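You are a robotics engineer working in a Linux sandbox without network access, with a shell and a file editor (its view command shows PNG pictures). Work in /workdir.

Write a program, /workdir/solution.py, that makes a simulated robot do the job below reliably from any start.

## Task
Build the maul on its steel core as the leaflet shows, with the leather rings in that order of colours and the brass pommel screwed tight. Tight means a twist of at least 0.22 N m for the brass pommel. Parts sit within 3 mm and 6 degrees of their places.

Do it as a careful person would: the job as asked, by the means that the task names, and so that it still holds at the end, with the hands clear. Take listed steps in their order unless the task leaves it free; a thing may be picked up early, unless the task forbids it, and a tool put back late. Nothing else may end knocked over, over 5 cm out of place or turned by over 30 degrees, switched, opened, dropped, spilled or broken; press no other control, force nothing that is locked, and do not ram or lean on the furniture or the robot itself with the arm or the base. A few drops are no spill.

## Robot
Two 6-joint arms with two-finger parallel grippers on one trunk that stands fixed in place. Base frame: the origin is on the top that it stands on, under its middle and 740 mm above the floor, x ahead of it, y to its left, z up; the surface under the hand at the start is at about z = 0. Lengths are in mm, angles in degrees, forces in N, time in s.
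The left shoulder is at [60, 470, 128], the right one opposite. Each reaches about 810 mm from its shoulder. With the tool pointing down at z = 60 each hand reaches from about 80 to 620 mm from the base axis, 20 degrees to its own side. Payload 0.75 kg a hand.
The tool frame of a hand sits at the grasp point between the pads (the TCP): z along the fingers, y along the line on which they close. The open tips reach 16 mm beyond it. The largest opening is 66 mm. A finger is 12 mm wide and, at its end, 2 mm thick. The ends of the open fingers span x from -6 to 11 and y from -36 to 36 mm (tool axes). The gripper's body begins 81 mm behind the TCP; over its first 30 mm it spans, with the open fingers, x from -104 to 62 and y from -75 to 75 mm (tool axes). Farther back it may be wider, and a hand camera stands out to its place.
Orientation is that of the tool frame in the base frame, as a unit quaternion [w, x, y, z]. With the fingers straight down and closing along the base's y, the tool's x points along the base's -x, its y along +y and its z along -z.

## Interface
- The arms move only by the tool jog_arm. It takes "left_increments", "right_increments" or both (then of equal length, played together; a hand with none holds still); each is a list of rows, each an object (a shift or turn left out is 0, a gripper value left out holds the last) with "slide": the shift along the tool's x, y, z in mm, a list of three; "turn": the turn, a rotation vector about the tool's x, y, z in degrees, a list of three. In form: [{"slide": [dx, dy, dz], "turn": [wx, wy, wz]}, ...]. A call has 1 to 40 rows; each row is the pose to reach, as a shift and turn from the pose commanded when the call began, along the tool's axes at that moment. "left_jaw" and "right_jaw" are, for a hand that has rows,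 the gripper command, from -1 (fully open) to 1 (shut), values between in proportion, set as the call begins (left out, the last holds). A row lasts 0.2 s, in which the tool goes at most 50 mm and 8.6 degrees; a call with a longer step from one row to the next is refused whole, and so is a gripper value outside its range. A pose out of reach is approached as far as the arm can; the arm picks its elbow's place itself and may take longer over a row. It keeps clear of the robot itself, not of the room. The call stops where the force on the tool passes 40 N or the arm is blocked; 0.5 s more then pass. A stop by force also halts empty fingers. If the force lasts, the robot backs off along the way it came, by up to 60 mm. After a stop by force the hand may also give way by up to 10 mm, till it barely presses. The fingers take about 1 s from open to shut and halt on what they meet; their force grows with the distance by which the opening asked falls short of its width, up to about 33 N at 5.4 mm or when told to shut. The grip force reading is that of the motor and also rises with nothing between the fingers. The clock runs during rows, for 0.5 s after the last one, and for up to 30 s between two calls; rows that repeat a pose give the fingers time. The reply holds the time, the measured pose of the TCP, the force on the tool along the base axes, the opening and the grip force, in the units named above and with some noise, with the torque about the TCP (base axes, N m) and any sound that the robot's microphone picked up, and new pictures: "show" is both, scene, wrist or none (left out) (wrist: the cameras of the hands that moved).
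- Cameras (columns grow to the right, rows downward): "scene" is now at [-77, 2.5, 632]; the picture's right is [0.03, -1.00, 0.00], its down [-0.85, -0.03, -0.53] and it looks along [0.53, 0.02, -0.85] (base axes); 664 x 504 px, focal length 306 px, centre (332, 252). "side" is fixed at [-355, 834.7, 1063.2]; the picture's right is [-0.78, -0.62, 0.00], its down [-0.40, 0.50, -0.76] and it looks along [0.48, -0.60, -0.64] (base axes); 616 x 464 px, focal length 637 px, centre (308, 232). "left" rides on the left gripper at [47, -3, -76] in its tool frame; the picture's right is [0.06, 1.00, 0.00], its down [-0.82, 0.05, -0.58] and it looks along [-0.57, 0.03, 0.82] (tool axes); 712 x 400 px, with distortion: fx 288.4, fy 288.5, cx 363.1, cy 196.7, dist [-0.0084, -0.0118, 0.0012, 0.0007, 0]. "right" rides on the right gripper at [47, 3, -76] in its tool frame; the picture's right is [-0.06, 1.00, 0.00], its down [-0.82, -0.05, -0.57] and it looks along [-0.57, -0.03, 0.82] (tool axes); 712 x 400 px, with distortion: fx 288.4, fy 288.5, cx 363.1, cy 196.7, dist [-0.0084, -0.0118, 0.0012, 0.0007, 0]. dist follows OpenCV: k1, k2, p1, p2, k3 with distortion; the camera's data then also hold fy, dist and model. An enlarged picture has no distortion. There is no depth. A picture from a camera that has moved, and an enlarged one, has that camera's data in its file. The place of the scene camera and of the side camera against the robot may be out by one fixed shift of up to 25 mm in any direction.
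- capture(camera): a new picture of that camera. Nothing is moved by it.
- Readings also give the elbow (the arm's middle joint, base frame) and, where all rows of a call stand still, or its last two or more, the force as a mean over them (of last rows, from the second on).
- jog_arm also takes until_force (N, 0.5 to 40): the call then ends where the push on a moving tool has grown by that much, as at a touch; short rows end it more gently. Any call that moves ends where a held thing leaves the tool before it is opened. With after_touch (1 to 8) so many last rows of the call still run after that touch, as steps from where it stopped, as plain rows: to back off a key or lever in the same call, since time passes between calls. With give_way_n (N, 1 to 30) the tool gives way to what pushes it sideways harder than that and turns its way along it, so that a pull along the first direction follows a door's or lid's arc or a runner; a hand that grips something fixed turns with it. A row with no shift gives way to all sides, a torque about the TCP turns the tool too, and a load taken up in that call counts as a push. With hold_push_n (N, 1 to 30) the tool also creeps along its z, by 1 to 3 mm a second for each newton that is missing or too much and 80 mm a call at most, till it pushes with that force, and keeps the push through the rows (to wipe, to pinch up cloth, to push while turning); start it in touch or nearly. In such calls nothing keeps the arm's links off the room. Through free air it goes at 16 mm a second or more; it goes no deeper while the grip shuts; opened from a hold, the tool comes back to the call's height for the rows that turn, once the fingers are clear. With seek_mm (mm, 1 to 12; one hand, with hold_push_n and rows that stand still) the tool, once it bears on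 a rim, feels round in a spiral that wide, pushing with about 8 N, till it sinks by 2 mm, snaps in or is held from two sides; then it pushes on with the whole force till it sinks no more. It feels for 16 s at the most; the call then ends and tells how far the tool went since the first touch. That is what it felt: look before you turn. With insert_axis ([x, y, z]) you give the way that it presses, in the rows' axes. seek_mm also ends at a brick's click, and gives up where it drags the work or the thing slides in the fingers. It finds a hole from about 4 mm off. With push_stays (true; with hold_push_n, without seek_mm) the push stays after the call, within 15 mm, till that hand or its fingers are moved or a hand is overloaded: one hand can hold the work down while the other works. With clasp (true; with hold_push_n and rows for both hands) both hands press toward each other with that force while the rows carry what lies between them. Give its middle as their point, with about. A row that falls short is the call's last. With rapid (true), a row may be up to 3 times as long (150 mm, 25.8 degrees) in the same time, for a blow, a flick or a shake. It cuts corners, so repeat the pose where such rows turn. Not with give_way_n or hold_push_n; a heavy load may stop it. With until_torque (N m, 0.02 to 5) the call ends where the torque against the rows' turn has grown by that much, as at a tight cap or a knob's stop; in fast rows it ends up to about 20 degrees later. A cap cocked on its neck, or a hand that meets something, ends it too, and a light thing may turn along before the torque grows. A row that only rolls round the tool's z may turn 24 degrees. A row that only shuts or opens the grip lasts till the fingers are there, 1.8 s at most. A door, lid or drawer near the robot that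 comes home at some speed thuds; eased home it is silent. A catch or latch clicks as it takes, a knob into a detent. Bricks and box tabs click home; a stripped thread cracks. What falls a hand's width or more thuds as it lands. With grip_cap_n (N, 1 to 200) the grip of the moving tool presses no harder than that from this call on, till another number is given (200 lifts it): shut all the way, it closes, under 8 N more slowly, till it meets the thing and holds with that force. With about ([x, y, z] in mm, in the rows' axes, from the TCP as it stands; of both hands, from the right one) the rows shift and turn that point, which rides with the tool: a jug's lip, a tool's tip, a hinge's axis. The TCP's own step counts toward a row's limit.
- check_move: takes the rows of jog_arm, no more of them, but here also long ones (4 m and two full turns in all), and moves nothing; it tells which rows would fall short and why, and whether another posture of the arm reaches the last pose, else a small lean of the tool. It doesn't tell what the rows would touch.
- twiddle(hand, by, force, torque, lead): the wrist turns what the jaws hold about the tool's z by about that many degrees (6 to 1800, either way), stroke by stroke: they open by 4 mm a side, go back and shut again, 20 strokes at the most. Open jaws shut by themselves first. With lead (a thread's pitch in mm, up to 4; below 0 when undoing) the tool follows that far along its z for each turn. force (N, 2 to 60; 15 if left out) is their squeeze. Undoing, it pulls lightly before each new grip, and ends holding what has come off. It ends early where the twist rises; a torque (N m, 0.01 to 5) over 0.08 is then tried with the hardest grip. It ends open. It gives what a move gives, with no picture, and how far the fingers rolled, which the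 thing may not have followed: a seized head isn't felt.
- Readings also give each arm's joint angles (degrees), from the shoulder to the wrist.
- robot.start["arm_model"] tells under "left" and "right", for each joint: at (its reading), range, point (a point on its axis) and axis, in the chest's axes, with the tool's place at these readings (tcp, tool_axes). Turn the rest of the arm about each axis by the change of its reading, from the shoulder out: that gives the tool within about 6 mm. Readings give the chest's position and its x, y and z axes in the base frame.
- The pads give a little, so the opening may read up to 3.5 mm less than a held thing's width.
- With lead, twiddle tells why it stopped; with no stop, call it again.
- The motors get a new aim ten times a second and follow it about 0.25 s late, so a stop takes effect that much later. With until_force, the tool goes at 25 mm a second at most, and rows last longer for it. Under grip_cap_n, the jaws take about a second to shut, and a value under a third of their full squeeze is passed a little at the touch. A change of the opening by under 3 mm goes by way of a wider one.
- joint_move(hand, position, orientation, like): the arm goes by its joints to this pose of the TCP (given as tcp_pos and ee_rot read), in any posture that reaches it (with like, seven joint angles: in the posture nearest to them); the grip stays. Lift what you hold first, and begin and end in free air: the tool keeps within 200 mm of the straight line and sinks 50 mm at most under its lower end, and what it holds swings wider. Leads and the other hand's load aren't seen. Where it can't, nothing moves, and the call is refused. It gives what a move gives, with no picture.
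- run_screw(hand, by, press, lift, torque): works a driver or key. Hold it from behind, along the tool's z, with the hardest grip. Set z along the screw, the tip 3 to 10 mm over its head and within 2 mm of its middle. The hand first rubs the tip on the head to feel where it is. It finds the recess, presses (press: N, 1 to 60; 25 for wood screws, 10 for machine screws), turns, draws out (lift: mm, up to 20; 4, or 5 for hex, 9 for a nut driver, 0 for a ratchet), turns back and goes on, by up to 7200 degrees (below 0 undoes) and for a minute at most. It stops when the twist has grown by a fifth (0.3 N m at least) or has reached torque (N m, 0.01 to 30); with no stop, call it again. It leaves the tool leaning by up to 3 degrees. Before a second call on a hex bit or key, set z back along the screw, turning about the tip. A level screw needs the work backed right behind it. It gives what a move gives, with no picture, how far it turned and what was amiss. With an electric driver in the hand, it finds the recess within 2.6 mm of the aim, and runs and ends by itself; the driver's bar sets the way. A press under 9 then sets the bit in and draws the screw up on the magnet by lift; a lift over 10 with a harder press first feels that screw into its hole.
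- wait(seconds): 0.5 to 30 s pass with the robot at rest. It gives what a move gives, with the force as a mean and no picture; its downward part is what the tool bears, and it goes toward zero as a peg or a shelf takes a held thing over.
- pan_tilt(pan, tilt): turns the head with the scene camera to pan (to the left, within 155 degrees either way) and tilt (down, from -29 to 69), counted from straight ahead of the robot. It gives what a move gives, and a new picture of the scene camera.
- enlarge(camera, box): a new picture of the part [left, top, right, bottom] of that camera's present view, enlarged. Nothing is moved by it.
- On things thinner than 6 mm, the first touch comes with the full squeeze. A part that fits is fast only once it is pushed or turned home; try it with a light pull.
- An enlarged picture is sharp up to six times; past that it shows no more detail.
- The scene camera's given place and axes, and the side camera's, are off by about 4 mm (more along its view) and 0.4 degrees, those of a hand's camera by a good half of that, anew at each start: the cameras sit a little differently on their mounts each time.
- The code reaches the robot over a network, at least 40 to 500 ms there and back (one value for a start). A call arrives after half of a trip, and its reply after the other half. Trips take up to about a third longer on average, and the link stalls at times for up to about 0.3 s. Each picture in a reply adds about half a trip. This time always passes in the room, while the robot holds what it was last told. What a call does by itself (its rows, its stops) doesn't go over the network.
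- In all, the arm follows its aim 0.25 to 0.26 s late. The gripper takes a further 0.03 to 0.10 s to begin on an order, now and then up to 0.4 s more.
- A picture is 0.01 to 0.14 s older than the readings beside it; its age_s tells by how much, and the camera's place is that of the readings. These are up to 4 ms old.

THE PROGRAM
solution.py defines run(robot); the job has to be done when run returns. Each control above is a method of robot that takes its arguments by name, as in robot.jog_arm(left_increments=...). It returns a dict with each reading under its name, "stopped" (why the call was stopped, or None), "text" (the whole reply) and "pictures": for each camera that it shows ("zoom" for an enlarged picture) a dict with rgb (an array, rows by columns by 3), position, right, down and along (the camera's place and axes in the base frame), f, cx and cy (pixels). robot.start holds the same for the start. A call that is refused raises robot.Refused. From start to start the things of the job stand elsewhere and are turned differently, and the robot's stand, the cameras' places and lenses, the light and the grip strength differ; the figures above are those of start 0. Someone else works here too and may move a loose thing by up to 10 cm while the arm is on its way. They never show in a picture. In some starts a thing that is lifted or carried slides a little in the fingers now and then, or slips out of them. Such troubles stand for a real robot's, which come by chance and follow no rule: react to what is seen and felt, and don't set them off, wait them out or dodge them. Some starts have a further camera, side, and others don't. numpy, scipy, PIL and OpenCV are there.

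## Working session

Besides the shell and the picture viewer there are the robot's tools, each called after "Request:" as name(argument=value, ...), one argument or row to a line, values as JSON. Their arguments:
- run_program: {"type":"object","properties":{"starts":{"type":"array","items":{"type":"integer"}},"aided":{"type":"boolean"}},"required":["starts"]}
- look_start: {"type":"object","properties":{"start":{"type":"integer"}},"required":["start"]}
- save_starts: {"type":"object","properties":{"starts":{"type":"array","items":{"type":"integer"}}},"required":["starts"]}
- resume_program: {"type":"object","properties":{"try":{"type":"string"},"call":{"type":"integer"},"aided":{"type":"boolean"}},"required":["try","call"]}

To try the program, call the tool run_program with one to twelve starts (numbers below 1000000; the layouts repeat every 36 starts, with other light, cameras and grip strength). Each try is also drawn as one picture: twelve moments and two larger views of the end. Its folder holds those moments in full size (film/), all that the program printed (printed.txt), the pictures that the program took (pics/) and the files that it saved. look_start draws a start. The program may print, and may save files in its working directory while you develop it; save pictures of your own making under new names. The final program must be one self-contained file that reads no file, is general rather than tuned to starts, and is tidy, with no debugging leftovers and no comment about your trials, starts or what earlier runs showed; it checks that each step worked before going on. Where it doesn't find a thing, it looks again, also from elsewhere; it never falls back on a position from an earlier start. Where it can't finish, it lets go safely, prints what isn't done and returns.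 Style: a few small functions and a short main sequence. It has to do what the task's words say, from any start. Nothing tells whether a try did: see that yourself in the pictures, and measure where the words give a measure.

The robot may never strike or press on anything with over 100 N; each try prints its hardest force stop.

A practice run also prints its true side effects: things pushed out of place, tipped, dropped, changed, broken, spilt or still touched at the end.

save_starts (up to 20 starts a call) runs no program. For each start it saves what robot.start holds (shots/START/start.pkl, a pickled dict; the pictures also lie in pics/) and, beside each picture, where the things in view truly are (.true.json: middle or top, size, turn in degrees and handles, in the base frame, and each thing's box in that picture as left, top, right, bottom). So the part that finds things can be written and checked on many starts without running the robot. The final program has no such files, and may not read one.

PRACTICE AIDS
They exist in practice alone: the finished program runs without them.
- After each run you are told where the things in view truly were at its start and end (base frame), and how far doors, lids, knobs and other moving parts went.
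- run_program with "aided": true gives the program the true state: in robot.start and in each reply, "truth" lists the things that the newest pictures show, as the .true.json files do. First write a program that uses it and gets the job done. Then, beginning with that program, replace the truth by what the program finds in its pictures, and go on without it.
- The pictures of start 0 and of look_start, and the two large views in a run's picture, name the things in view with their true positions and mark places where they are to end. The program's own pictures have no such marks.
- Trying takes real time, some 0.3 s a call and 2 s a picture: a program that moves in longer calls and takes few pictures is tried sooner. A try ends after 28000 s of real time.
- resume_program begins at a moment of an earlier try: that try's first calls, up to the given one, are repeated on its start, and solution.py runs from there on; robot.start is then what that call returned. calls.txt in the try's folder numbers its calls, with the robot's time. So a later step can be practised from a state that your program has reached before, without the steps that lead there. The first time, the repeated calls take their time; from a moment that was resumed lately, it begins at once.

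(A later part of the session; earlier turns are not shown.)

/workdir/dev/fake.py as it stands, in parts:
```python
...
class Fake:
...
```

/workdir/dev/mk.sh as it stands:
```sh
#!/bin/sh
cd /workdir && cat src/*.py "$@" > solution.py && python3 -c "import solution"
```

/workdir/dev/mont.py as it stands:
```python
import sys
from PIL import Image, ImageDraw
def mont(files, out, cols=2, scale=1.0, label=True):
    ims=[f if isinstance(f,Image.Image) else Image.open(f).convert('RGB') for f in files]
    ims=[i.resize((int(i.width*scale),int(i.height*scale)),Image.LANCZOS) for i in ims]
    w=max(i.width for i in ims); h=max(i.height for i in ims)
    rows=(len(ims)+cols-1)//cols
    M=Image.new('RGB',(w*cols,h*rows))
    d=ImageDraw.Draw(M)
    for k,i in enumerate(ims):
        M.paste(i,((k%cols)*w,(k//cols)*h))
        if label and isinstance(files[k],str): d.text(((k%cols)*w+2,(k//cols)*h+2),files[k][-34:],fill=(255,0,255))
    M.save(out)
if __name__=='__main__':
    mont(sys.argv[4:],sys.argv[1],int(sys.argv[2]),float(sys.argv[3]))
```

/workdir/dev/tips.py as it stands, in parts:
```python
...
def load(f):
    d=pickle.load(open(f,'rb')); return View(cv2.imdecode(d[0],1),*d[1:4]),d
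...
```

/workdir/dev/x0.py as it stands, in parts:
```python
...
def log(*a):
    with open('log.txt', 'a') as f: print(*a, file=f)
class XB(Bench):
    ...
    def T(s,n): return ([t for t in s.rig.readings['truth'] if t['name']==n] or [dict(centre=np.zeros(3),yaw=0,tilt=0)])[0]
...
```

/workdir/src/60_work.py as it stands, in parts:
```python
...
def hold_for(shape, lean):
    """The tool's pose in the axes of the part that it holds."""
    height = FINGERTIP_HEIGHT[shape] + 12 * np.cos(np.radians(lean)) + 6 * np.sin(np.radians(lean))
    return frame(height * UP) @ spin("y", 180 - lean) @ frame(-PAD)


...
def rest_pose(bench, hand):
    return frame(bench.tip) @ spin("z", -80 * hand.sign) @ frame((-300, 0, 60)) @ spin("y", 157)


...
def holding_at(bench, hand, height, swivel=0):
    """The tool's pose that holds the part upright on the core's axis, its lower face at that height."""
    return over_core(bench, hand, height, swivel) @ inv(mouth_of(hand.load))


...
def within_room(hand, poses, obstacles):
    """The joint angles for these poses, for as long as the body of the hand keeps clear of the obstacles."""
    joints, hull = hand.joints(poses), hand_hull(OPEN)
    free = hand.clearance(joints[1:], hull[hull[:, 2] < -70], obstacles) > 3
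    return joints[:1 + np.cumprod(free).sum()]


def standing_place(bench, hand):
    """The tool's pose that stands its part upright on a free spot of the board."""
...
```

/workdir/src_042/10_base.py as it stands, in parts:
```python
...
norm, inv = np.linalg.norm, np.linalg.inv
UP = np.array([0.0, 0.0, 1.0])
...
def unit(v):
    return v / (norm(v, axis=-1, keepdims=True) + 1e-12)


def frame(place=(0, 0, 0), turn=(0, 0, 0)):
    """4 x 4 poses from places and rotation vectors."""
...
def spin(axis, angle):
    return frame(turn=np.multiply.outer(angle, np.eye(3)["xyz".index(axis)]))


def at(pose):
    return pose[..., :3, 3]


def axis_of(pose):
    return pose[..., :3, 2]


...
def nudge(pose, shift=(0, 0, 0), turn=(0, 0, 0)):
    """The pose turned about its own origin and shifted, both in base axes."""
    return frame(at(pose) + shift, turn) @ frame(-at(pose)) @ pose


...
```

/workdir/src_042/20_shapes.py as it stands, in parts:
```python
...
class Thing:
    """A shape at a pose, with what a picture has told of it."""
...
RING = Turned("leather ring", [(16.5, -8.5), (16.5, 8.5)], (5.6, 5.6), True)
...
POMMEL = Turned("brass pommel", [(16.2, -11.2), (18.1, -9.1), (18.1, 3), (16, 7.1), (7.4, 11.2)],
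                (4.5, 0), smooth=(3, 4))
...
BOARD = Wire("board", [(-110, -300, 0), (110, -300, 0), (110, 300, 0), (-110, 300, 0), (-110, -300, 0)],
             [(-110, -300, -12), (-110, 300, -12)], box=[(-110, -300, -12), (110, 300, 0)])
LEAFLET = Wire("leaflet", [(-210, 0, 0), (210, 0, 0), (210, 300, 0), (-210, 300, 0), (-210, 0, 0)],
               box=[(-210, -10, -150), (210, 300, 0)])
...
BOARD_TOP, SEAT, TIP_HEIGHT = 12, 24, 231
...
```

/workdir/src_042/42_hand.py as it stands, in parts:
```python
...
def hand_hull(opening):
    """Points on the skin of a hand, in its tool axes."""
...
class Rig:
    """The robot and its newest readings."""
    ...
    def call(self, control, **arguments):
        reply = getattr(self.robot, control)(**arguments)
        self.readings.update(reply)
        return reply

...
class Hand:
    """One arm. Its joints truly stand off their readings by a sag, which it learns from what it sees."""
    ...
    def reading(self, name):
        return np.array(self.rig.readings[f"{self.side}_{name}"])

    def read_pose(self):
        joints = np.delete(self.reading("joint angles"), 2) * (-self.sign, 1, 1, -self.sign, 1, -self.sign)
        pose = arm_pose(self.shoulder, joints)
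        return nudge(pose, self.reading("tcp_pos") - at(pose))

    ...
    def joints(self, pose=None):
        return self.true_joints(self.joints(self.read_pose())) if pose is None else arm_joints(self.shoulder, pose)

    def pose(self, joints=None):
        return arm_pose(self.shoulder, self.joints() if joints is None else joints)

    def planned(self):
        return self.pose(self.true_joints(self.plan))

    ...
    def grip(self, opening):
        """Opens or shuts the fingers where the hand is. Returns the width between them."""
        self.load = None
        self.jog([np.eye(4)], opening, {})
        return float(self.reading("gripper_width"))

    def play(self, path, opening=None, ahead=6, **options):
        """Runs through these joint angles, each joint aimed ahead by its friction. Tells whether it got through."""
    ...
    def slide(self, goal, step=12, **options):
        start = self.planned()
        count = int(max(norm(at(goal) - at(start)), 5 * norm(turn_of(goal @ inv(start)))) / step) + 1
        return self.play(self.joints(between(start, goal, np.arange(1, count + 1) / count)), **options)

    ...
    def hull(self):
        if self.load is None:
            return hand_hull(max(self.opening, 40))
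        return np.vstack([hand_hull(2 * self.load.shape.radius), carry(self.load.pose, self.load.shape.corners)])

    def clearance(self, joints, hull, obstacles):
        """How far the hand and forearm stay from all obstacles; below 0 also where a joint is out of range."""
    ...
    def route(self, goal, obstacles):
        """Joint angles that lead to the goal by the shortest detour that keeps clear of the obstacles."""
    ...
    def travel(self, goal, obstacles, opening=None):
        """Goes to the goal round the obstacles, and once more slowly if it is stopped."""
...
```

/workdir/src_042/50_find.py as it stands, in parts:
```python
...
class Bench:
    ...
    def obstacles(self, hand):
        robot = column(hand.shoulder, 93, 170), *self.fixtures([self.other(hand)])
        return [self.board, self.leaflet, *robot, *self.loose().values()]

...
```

View /workdir/tmp/m.png

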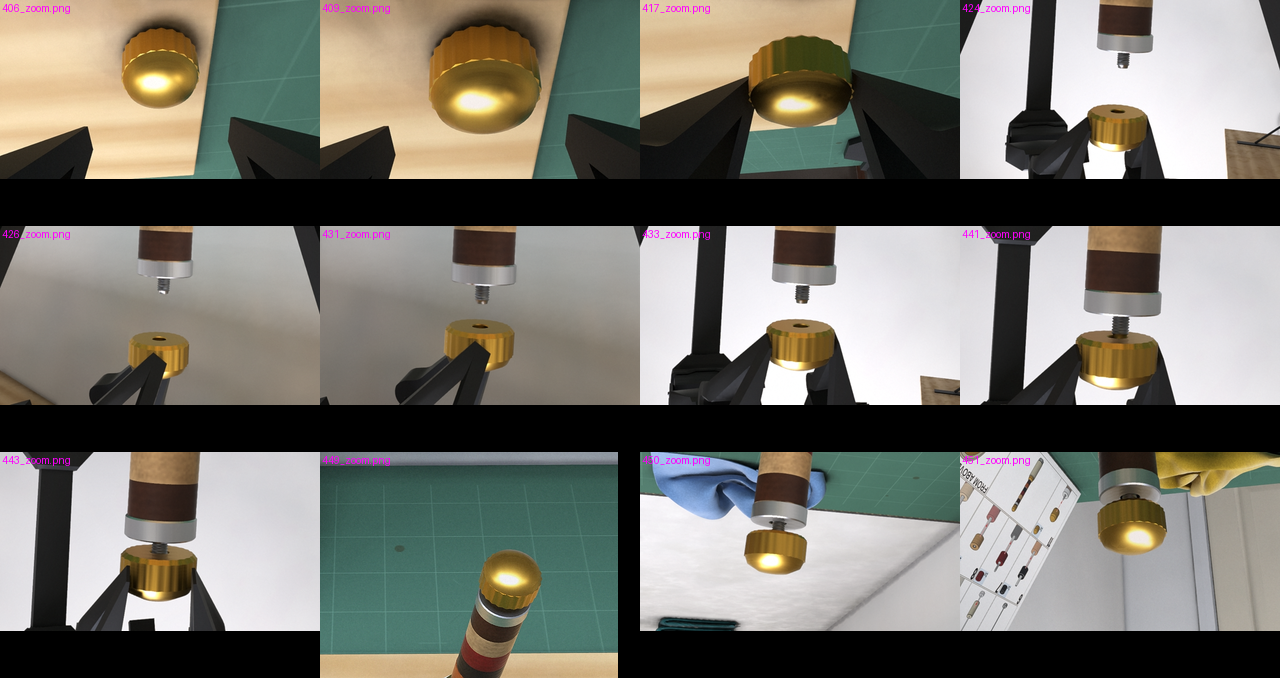

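View /workdir/runs/043_start24/film.png

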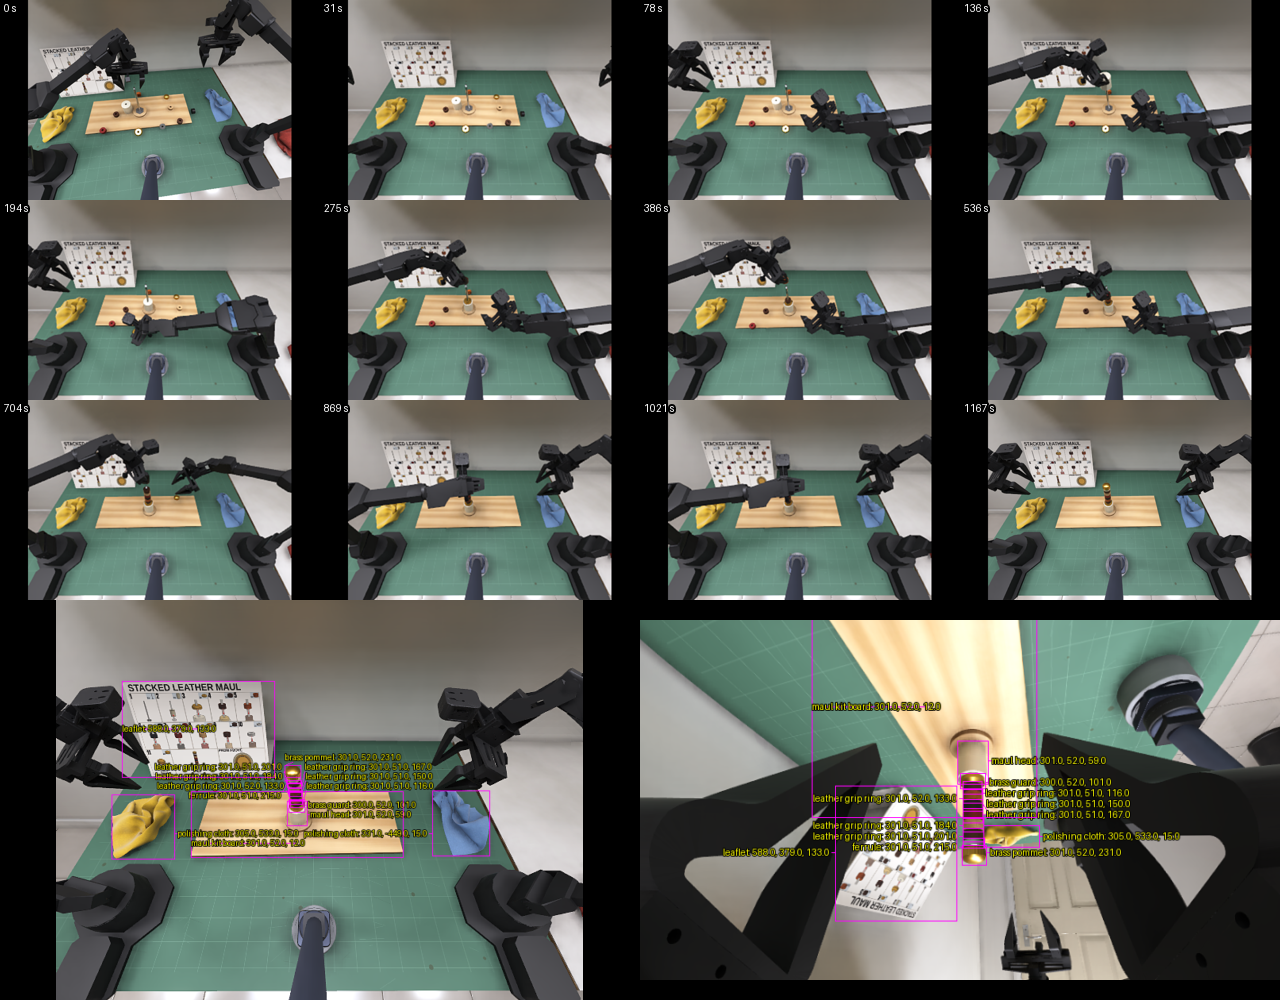

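```bash
cd /workdir && grep -v -E "s (jog_arm|enlarge)$" runs/043_start24/calls.txt | head -20; cat dev/mkx.py dev/x0.py dev/x2.py
```

```text
7 13.2 s pan_tilt
"writes the state of a logged try, up to a call, for a resumed experiment"
import sys,re
d,n=sys.argv[1],int(sys.argv[2]); S=[];L={}
v=lambda s:[float(x) for x in s.split()]
for l in open(d+'/log.txt'):
    if int(l[:4])>n: break
    if m:=re.search(r'learn_sag (\w+) \[(.*?)\] \[(.*?)\]',l): S.append((m[1],v(m[2]),v(m[3])))
    if m:=re.search(r'find_fingers (\w+) True \[(.*?)\]',l): L[m[1]]=v(m[2])
    if m:=re.search(r'get_set \[(.*?)\]',l): xy=v(m[1])[:2]
print(f'''
def setup(robot):
    b=XB(robot,{xy})
    for h in b.hands:
        h.lens_fix=frame({L}[h.side])
        for s,j,g in {S}:
            if s==h.side: h.sags=[e for e in h.sags if norm(e[0]-j)>18]+[(np.array(j),np.array(g))]
        h.pin_aim()
    return b
''')


np.set_printoptions(precision=2, suppress=True, linewidth=220)
def log(*a):
    with open('log.txt', 'a') as f: print(*a, file=f)
class XB(Bench):
    def __init__(s, robot, xy):
        pics={c:robot.capture(camera=c)['pictures'][c] for c in('scene','left','right')}
        robot.start=dict(robot.start,**robot.wait(seconds=.5)); robot.start['pictures']=pics
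        robot.start.setdefault('arm_model',{s:{'point':[0,[60,470*k,0]]} for s,k in(('left',1),('right',-1))})
        s.rig=Rig(robot); s.hands=[Hand(s.rig,k) for k in('left','right')]; s.step=10; s.finds=[]
        s.board=Thing(BOARD,frame((*xy,12))); s.leaflet=Thing(LEAFLET,frame((900,0,0))); s.head=Head(s.rig)
    def loose(s): return {}
    def T(s,n): return ([t for t in s.rig.readings['truth'] if t['name']==n] or [dict(centre=np.zeros(3),yaw=0,tilt=0)])[0]
    def state(s,h):
        p=s.T('brass pommel'); c=s.T('maul core')
        return f"P {p['yaw']:.0f} t{p['tilt']} {np.array(p['centre'])-c['centre']} fe {s.T('ferrule')['yaw']:.0f} C {c['yaw']:.0f} T {h.reading('ft_torque')} F {h.reading('wrist_force')} w {h.reading('gripper_width')} f {h.reading('finger_force')} {(h.stopped or '')[:20]}"
def setup5(robot):
    b=XB(robot,(359.5,-46.4)); h=b.hands[1]; h.lens_fix=frame((-3,-.9,-.8))
    h.sags=[tuple(map(np.array,e)) for e in [([55,3,99,0,29,1.],[2,1.3,-.4,-4,-1.4,-2.1]),([70,18,78,-50,70,82.],[1.7,.8,-.4,-5,-2.1,-1.5]),([39,18,77,49,71,-81.],[2.1,1.3,-.2,-4.4,-.7,-1])]]
    h.pin_aim(); return b,h
V=dict(lean=50,deep=0,high=8,x=PAD[0])
def round_pommel(bench, hand, gap, swivel):
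    return over_core(bench, hand, height_of(9) + gap + V['high'], swivel) @ spin("y", 180-V['lean']) @ frame((-V['x'], 0, V['deep']))
def one(b,h,a0,a1,pace=3,**k):
    h.slide(round_pommel(b,h,0,a0)); h.take_stock(); h.settle(round_pommel(b,h,0,a0),1.5,())
    w=h.grip(0); swivel_to(b,h,0,a1,pace,**k); p=b.T('brass pommel')
    s=f"{p['yaw']:.0f}/{h.reading('ft_torque')[2]:.2f}/w{w}>{h.reading('gripper_width')}"+(f"/t{p['tilt']}" if p['tilt'] else '')+('/S' if h.stopped else '')
    h.grip(54); return s
def yaw(b): return (b.T('brass pommel')['yaw']+300)%360-300
def trial(b,h,n=3,pace=3,sweep=30,**v):
    V.update(dict(lean=50,deep=0,high=8,x=PAD[0]),**v)
    out=[yaw(b)]+[one(b,h,sweep/2,-sweep/2,pace) for k in range(n)]
    log(v,pace,*out,'fe',b.T('ferrule')['yaw'],h.joints().round())
    for k in range(4):
        d=min(-75-yaw(b),40)
        if d>5: one(b,h,-d/2,d/2+3,pace)
def sight_pommel(b,h,gap,_f=sight_pommel):
    r=_f(b,h,gap); log('    gap',round(r[1],1),b.state(b.other(h))[:110], b.T('maul core').get('tilt')); return r
def run(robot):
    b=setup(robot); b.step=9; h=b.hands[1]; h.opening=0
    h.look(at(h.pose()),50); h.load=Thing(POMMEL,inv(h.pose())@frame(b.T('brass pommel')['centre']))
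    for k in range(12):
        aside=(1.2 if k<6 else 2)*np.array([np.cos(k*1.1),np.sin(k*1.1)])
        try: r=enter(b,h,aside)
        except Setback as e: r=None; log(e)
        log(k,aside,r)
        if r:
            h.play(h.joints(holding_at(b,h,TIP_HEIGHT-7,np.arange(-45,16,5))))
        h.slide(holding_at(b,h,TIP_HEIGHT+42),6)
        b.hands[0].look(b.tip,100); log('  lifted',b.state(h)[:60],b.T('maul core')['centre'],b.T('maul core')['tilt'])
        if b.T('maul core')['centre'][2]>124: break
```

```bash
cd /workdir && cat > dev/boardmove.py <<'E'
import sys,glob,json,cv2,numpy as np
prev=None
for f in sorted(glob.glob(sys.argv[1]+'/pics/*_zoom.json')):
    J=json.load(open(f))
    p=J.get('position') or J.get('camera',{}).get('position')
    if p is None: print(J); break
    if p[2]>550 and J.get('f',J.get('focal',0))<450:
        im=cv2.imread(f[:-5]+'.png').astype(int); m=((im[...,2]-im[...,0])>25)&(im[...,2]>150)
        n,l,s,c=cv2.connectedComponentsWithStats(m.astype(np.uint8)); k=1+s[1:,4].argmax()
        print(f[-13:],round(J['f']),s[k],c[k].round(1))
E
python3 dev/boardmove.py runs/043_start24
```

```text
010_zoom.json 295 [  169   238   265    83 17338] [303.1 278.9]
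013_zoom.json 295 [  169   238   265    83 17387] [303.3 278.9]
```

```bash
cd /workdir && sed -i "s/<450/<800/" dev/boardmove.py && python3 dev/boardmove.py runs/043_start24
```

```text
010_zoom.json 295 [  169   238   265    83 17338] [303.1 278.9]
011_zoom.json 558 [   77   159   501   189 62422] [330.5 260.4]
013_zoom.json 295 [  169   238   265    83 17387] [303.3 278.9]
015_zoom.json 491 [  107   186   441   146 48079] [330.3 259.6]
053_zoom.json 491 [  107   170   441   162 48156] [330.3 259.4]
093_zoom.json 491 [  107   170   441   161 49074] [329.3 259. ]
103_zoom.json 491 [  107   170   441   154 49009] [329.3 259. ]
142_zoom.json 491 [  107   170   441   154 49351] [329.3 258.7]
180_zoom.json 491 [  107   170   441   154 49541] [331.1 259.6]
207_zoom.json 491 [  108   190   444   143 50534] [331.7 265.8]
251_zoom.json 491 [  107   185   445   142 50884] [331.3 259.5]
291_zoom.json 490 [  105   191   444   136 50296] [328.9 260. ]
326_zoom.json 490 [  105   191   444   135 50408] [328.6 260.1]
359_zoom.json 490 [  105   191   444   135 50526] [328.9 260.1]
394_zoom.json 490 [  105   191   444   135 50890] [327.7 260.2]
428_zoom.json 490 [  105   190   444   136 51116] [328.1 260.2]
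```

```bash
cd /workdir/runs/043_start24/pics && python3 /workdir/dev/mont.py /workdir/tmp/m.png 4 0.45 $(ls *.png | awk -F_ '$1>=180 && $1<=207')
```

```text
(no output)
```

View /workdir/tmp/m.png

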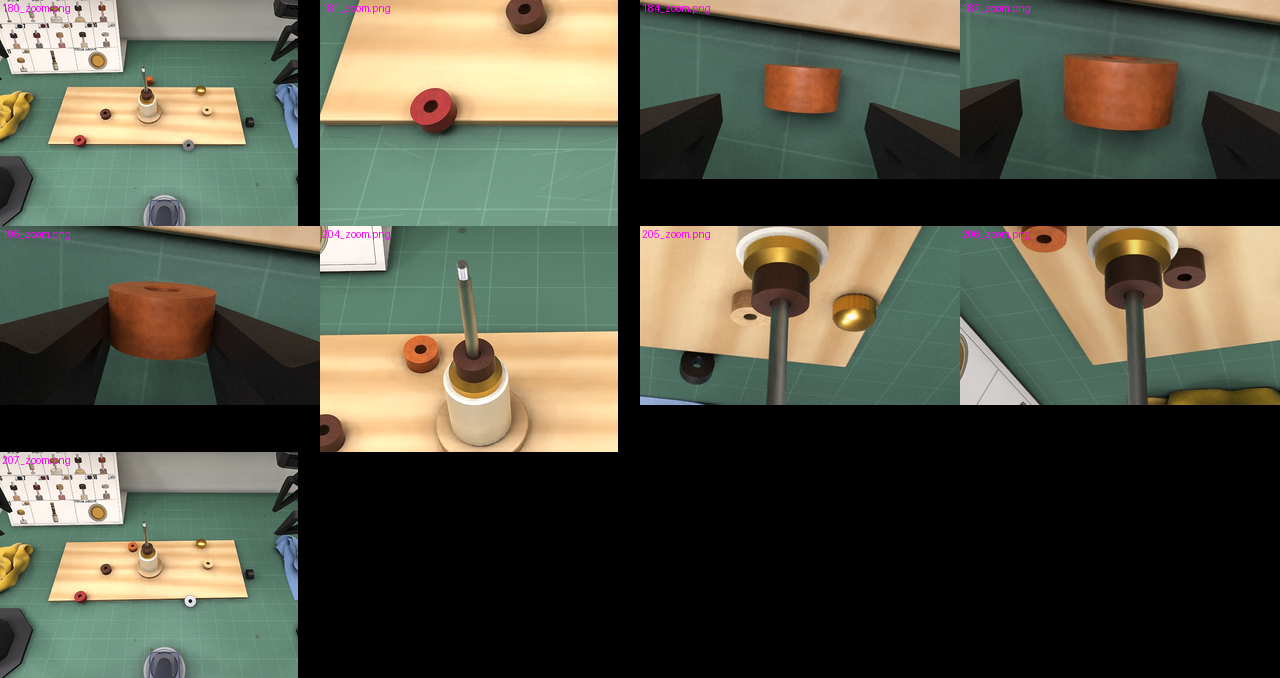

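```bash
cd /workdir && cat dev/fake.py; cat > dev/p3.py <<'E'
exec(open('/workdir/dev/dv.py').read()); exec(open('/workdir/dev/fake.py').read())
class B(Bench):
    def __init__(s,hands,xy,step):
        s.hands=hands; s.board=Thing(BOARD,frame((*xy,12))); s.leaflet=Thing(LEAFLET,frame((480,301,6),-90*UP)@spin('x',60)); s.P={}; s.step=step; s.grasps=[]
    def loose(s): return s.P
R=Fake(0); rig=Rig(R); hands=[Hand(rig,'left'),Hand(rig,'right')]
b=B(hands,(310,-45),9)
for h in hands: h.travel(rest_pose(b,h),[])
for h in hands:
  for lean in (25,35,45):
    h.load=Thing(POMMEL,inv(hold_for(POMMEL,lean))); R.r[h.side+'_gripper_width']=30
    h.travel(holding_at(b,h,TIP_HEIGHT+45),[])
    inward=within_room(h, holding_at(b, h, TIP_HEIGHT - 7, np.arange(0, -46, -5)), [b.leaflet]); print(inward[[0,1,2,-1]])
    h.play(inward); h.load=None; h.opening=54
    h.slide(nudge(h.planned(), 40 * UP - 70 * unit(axis_of(h.pose()) * (1, 1, 0))))
    path=h.route(rest_pose(b,h),b.obstacles(h)); P=Thing(POMMEL,frame((310,-45,238)))
    print(h.side,lean,h.clearance(path,hand_hull(66),[P]).round()[:20]); print(path[[0,-1]])
    h.travel(rest_pose(b,h),[])
b=B(hands,(310,55),3); h=hands[0]
for lean in (65,75):
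    h.load=Thing(RING,inv(hold_for(RING,lean))); p=standing_place(b,h); hull=h.hull(); print(lean,at(p),h.clearance(h.joints(p),hull[hull[:,2]<-70],b.obstacles(h)))
E
python3 dev/p3.py
```

```text
"an ideal arm without pictures, for dry runs"
import pickle,json
class Fake:
    class Refused(Exception): pass
    def __init__(self,n):
        self.start=st=pickle.load(open(f'/workdir/shots/{n}/start.pkl','rb'))
        th={}
        for f in sorted(glob.glob(f'/workdir/shots/{n}/pics/*.true.json'),key=lambda f:'scene' not in f):
            for t in json.load(open(f))['things']: th.setdefault((t['name'],tuple(t.get('centre',()))),t)
        st['truth']=list(th.values()); self.r=dict(st); self.t=0
        self.pose={h:toolpose(st,h) for h in('left','right')}
    def jog_arm(self,**k):
        for h,sg in(('left',1),('right',-1)):
            if h+'_increments' in k:
                rows=k[h+'_increments']; row=rows[-1]; self.t+=.7+.2*len(rows)
                self.pose[h]=p=self.pose[h]@frame(row['slide'],row.get('turn',(0,0,0)))
                sh=np.add(self.start['chest position'],self.start['arm_model'][h]['point'][1])
                self.r[h+'_joint angles']=np.insert(arm_joints(sh,p)*(-sg,1,1,-sg,1,-sg),2,0).tolist(); self.r[h+'_tcp_pos']=at(p).tolist()
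        self.r['stopped']=None; self.r['text']=''; self.r['t']=self.t
        return dict(self.r)
[[-64.1  28.5  49.4  -0.   77.1  -0. ]
 [-63.2  28.6  49.2  -2.5  77.3   5.9]
 [-62.4  28.9  48.7  -5.   77.9  11.7]
 [-57.5  38.8  31.3 -19.4  93.5  47.6]]
left 25 [ 68.  82.  95. 109. 123. 137. 151. 165. 179. 194. 207. 221. 235. 248. 262. 271.]
[[-50.   25.3  45.3 -20.8  95.   52.7]
 [-37.7 -23.1 104.  -15.4  82.   42.1]]
[[-64.1  19.9  66.4   0.   58.6  -0. ]
 [-62.8  20.1  66.2  -4.2  58.9   7.3]
 [-61.6  20.4  65.7  -8.2  59.8  14.4]
 [-54.7  30.2  49.9 -28.3  79.1  54.6]]
left 35 [ 67.  79.  92. 105. 119. 133. 147. 162. 176. 191. 205. 219. 233. 247. 262. 271.]
[[-46.9  19.4  58.1 -29.5  84.8  58.3]
 [-37.7 -23.1 104.  -15.4  82.   42.1]]
[[-64.1  14.1  79.5  -0.   41.4   0. ]
 [-62.4  14.2  79.3  -7.   41.9  10. ]
 [-60.8  14.7  78.7 -13.7  43.3  19.5]
 [-52.1  25.5  62.2 -39.4  69.2  63.7]]
left 45 [ 65.  75.  87. 100. 114. 127. 142. 156. 171. 186. 201. 216. 231. 246. 261. 271.]
[[-44.1  15.6  68.2 -39.4  77.2  65.7]
 [-37.7 -23.1 104.  -15.4  82.   42.1]]
[[ 59.5   9.8  77.8  -0.   67.4  -0. ]
 [ 60.5   9.8  77.7  -2.7  67.6   6.5]
 [ 61.6  10.1  77.4  -5.4  68.1  13. ]
 [ 67.3  15.8  69.3 -20.   79.8  53.7]]
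right 25 [ 47.  42.  42.  45.  52.  62.  74.  86. 100. 115. 129. 144. 158. 172. 186. 200. 212. 222. 231. 241.]
[[ 73.    7.1  73.  -20.   87.3  54.7]
 [ 15.9 -30.8 109.5  20.6  90.7 -61.9]]
[[ 59.5   3.7  89.2   0.   52.2   0. ]
 [ 61.    3.8  89.   -4.7  52.5   8.2]
 [ 62.5   4.1  88.6  -9.3  53.3  16.3]
 [ 70.7  11.8  78.3 -30.2  71.3  61.3]]
right 35 [ 44.  38.  37.  41.  50.  61.  73.  86. 100. 114. 129. 143. 158. 172. 186. 196. 204. 213. 222. 232.]
[[ 76.8   3.8  80.7 -29.7  80.8  61. ]
 [ 15.9 -30.8 109.5  20.6  90.7 -61.9]]
[[ 59.5  -1.1  99.4  -0.   36.7   0. ]
 [ 61.5  -0.9  99.2  -8.2  37.2  11.5]
 [ 63.5  -0.5  98.7 -15.9  38.7  22.5]
 [ 73.9   9.2  86.4 -42.3  64.7  71.3]]
right 45 [ 43.  35.  32.  35.  43.  53.  64.  74.  85.  97. 110. 122. 135. 148. 160. 173. 181. 189. 197. 205.]
[[ 80.8   1.7  87.7 -40.7  75.8  69.6]
 [ 15.9 -30.8 109.5  20.6  90.7 -61.9]]
65 [247.8 228.7  30. ] -1.9087290534081163
75 [250.  276.8  27.9] -20.942255029145272
```

```bash
cd /workdir && cat > dev/x3.py <<'E'
def show(b,tag):
    r=b.rig.call('capture',camera='scene'); c=b.T('maul core'); p=b.T('brass pommel')
    log(tag,'core',c['centre'],c['tilt'],c['yaw'],'pommel',p['centre'],p['tilt'],p['yaw'])
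    for h in b.hands: log('    ',h.side,at(h.read_pose()),h.joints(),h.reading('wrist_force'),h.reading('ft_torque'),h.reading('gripper_width'))
def run(robot):
    log(robot.start.get('text'))
    b=XB(robot,(310,-45)); b.step=9; h=b.hands[1]; h.opening=0
    show(b,'start')
    h.grip(54); show(b,'open'); robot.capture(camera='right'); robot.capture(camera='left')
    h.slide(nudge(h.planned(), 40 * UP - 70 * unit(axis_of(h.pose()) * (1, 1, 0)))); show(b,'back')
E
dev/mk.sh dev/x0.py dev/x3.py
```

```text
(no output)
```

Request:
resume_program(
  try="043_start21",
  call=397,
  aided=true,
)

```text
start 21: the program ran to its end; ended at 681 s after 11 calls; force stops 0; side effects: none; picture: runs/044_start21/film.png
truly, at the start (base frame, mm): maul head middle [379.0, 318.0, 26.0], turned 4.0 degrees; brass guard middle [433.0, -136.0, 14.0], turned 34.0 degrees; leather grip ring middle [234.0, -78.0, 21.0], turned 6.0 degrees; leather grip ring middle [171.0, -129.0, 9.0], turned 43.0 degrees; leather grip ring middle [444.0, -3.0, 16.0], turned -99.0 degrees; leather grip ring middle [191.0, 210.0, 16.0], turned -112.0 degrees; leather grip ring middle [192.0, -231.0, 16.0], turned -33.0 degrees; leather grip ring middle [254.0, 146.0, 21.0], turned 139.0 degrees; ferrule middle [262.0, -155.0, 17.0], turned 136.0 degrees; brass pommel middle [366.0, -319.0, 23.0], turned 46.0 degrees; maul core middle [310.0, -45.0, 122.0], turned -90.0 degrees; maul kit board middle [310.0, -45.0, 12.0], turned -90.0 degrees; leaflet middle [578.0, 301.0, 133.0], turned -90.0 degrees; polishing cloth middle [331.0, -549.0, 15.0], its own corners [[406.0, -544.0, 1.0], [331.0, -500.0, 8.0], [192.0, -494.0, 1.0], [358.0, -623.0, 1.0]], 32% lying open
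truly, at the end (base frame, mm): maul head middle [308.0, -50.0, 62.0], turned -52.0 degrees; brass guard middle [305.0, -54.0, 103.0], turned 61.0 degrees; leather grip ring middle [300.0, -66.0, 203.0], turned -8.0 degrees; leather grip ring middle [303.0, -58.0, 135.0], turned -50.0 degrees; leather grip ring middle [303.0, -60.0, 152.0], turned 22.0 degrees; leather grip ring middle [302.0, -62.0, 169.0], turned 10.0 degrees; leather grip ring middle [301.0, -64.0, 186.0], turned -162.0 degrees; leather grip ring middle [304.0, -56.0, 119.0], turned 130.0 degrees; ferrule middle [299.0, -68.0, 216.0], turned 36.0 degrees; brass pommel middle [298.0, -70.0, 240.0], turned -151.0 degrees; maul core middle [305.0, -57.0, 124.0], turned -90.0 degrees; maul kit board middle [310.0, -45.0, 12.0], turned -90.0 degrees; leaflet middle [578.0, 301.0, 133.0], turned -90.0 degrees; polishing cloth middle [305.0, 433.0, 15.0], its own corners [[346.0, 379.0, 1.0], [384.0, 504.0, 1.0], [378.0, 505.0, 1.0], [205.0, 461.0, 1.0]], 36% lying open
```

```bash
cd /workdir; d=$(ls -d runs/* | tail -1); echo $d; cat $d/log.txt; ls $d/pics
```

```text
runs/044_start21
t: 674.4
left_tcp_pos: [351.7, 105.1, 192.8]
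left_ee_rot: [0.29, 0.679, 0.569, -0.362]
left_wrist_force: [-3.4, 1.0, -0.8]
left_ft_torque: [-0.05, -0.18, 0.28]
left_gripper_width: 65.9
left_finger_force: 0.1
left_joint angles: [32.2, 8.5, 0.0, 102.9, 61.1, 61.2, -96.0]
left_elbow: [147.0, 415.2, 416.0]
right_tcp_pos: [313.6, -46.1, 251.8]
right_ee_rot: [0.29, -0.354, 0.883, 0.101]
right_wrist_force: [5.3, 14.1, 8.6]
right_ft_torque: [-0.36, 0.1, -0.09]
right_gripper_width: 0.0
right_finger_force: 20.8
right_joint angles: [64.5, 4.9, 0.0, 86.7, -16.2, 56.1, 25.9]
right_elbow: [96.8, -392.9, 422.0]
right joints allow a turn about the tool's z of: [150.0, -200.0]
chest position: [0.0, -0.0, 128.0]
chest axes: [[1.0, 0.0, 0.0], [0.0, 1.0, 0.0], [0.0, 0.0, 1.0]]
head pan, tilt: [0.0, 54.0]
stopped in row 8 (right hand): the held thing left the tool; the commanded pose is now the measured one
start core [302.0, -54.0, 124.0] 7 -90.0 pommel [293.0, -65.0, 240.0] 7 -143.0
     left [351.7 105.  192.9] [-32.23   8.68 102.86 -61.08  63.5   95.93] [-1.9  0.5 -2.2] [-0.06 -0.16  0.24] 65.9
     right [313.7 -46.2 251.7] [ 64.46   4.94  86.92 -16.25  58.06  25.99] [ 5.7 14.8  6.9] [-0.33  0.1  -0.1 ] 0.0
open core [305.0, -57.0, 124.0] 7 -90.0 pommel [298.0, -70.0, 240.0] 7 -151.0
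     left [351.7 105.  192.9] [-32.23   8.68 102.86 -61.08  63.5   95.93] [-3.5  0.9 -1.4] [-0.05 -0.14  0.23] 65.9
     right [313.3 -46.1 251. ] [ 64.36   4.98  86.91 -15.77  58.1   25.64] [2.6 6.8 0.6] [ 0.27 -0.21  0.04] 54.4
back core [305.0, -57.0, 124.0] 7 -90.0 pommel [298.0, -70.0, 240.0] 7 -151.0
     left [351.6 104.9 193. ] [-32.25   8.67 102.86 -61.07  63.5   95.91] [-1.4  0.7 -0.1] [-0.04 -0.11  0.18] 65.9
     right [259.  -93.4 295.1] [ 69.49  -7.58  93.42 -17.9   64.76  29.61] [ 6.8 13.2  4. ] [0.29 0.01 0.11] 54.4
447_scene.json
447_scene.png
448_left.json
448_left.png
449_right.json
449_right.png
451_scene.json
451_scene.png
453_scene.json
453_scene.png
454_right.json
454_right.png
455_left.json
455_left.png
457_scene.json
457_scene.png
```

```bash
cd /workdir && head -5 runs/043_start21/printed.txt; python3 dev/mont.py tmp/m.png 2 0.9 runs/043_start21/pics/{431,433,441,443}_zoom.png runs/044_start21/pics/448_left.png runs/044_start21/pics/449_right.png
```

```text
Setback: the brass pommel slipped out of the fingers.
numpy/_core/fromnumeric.py:3860: RuntimeWarning: Mean of empty slice.
  return _methods._mean(a, axis=axis, dtype=dtype,
numpy/_core/_methods.py:136: RuntimeWarning: invalid value encountered in divide
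  ret = um.true_divide(
```

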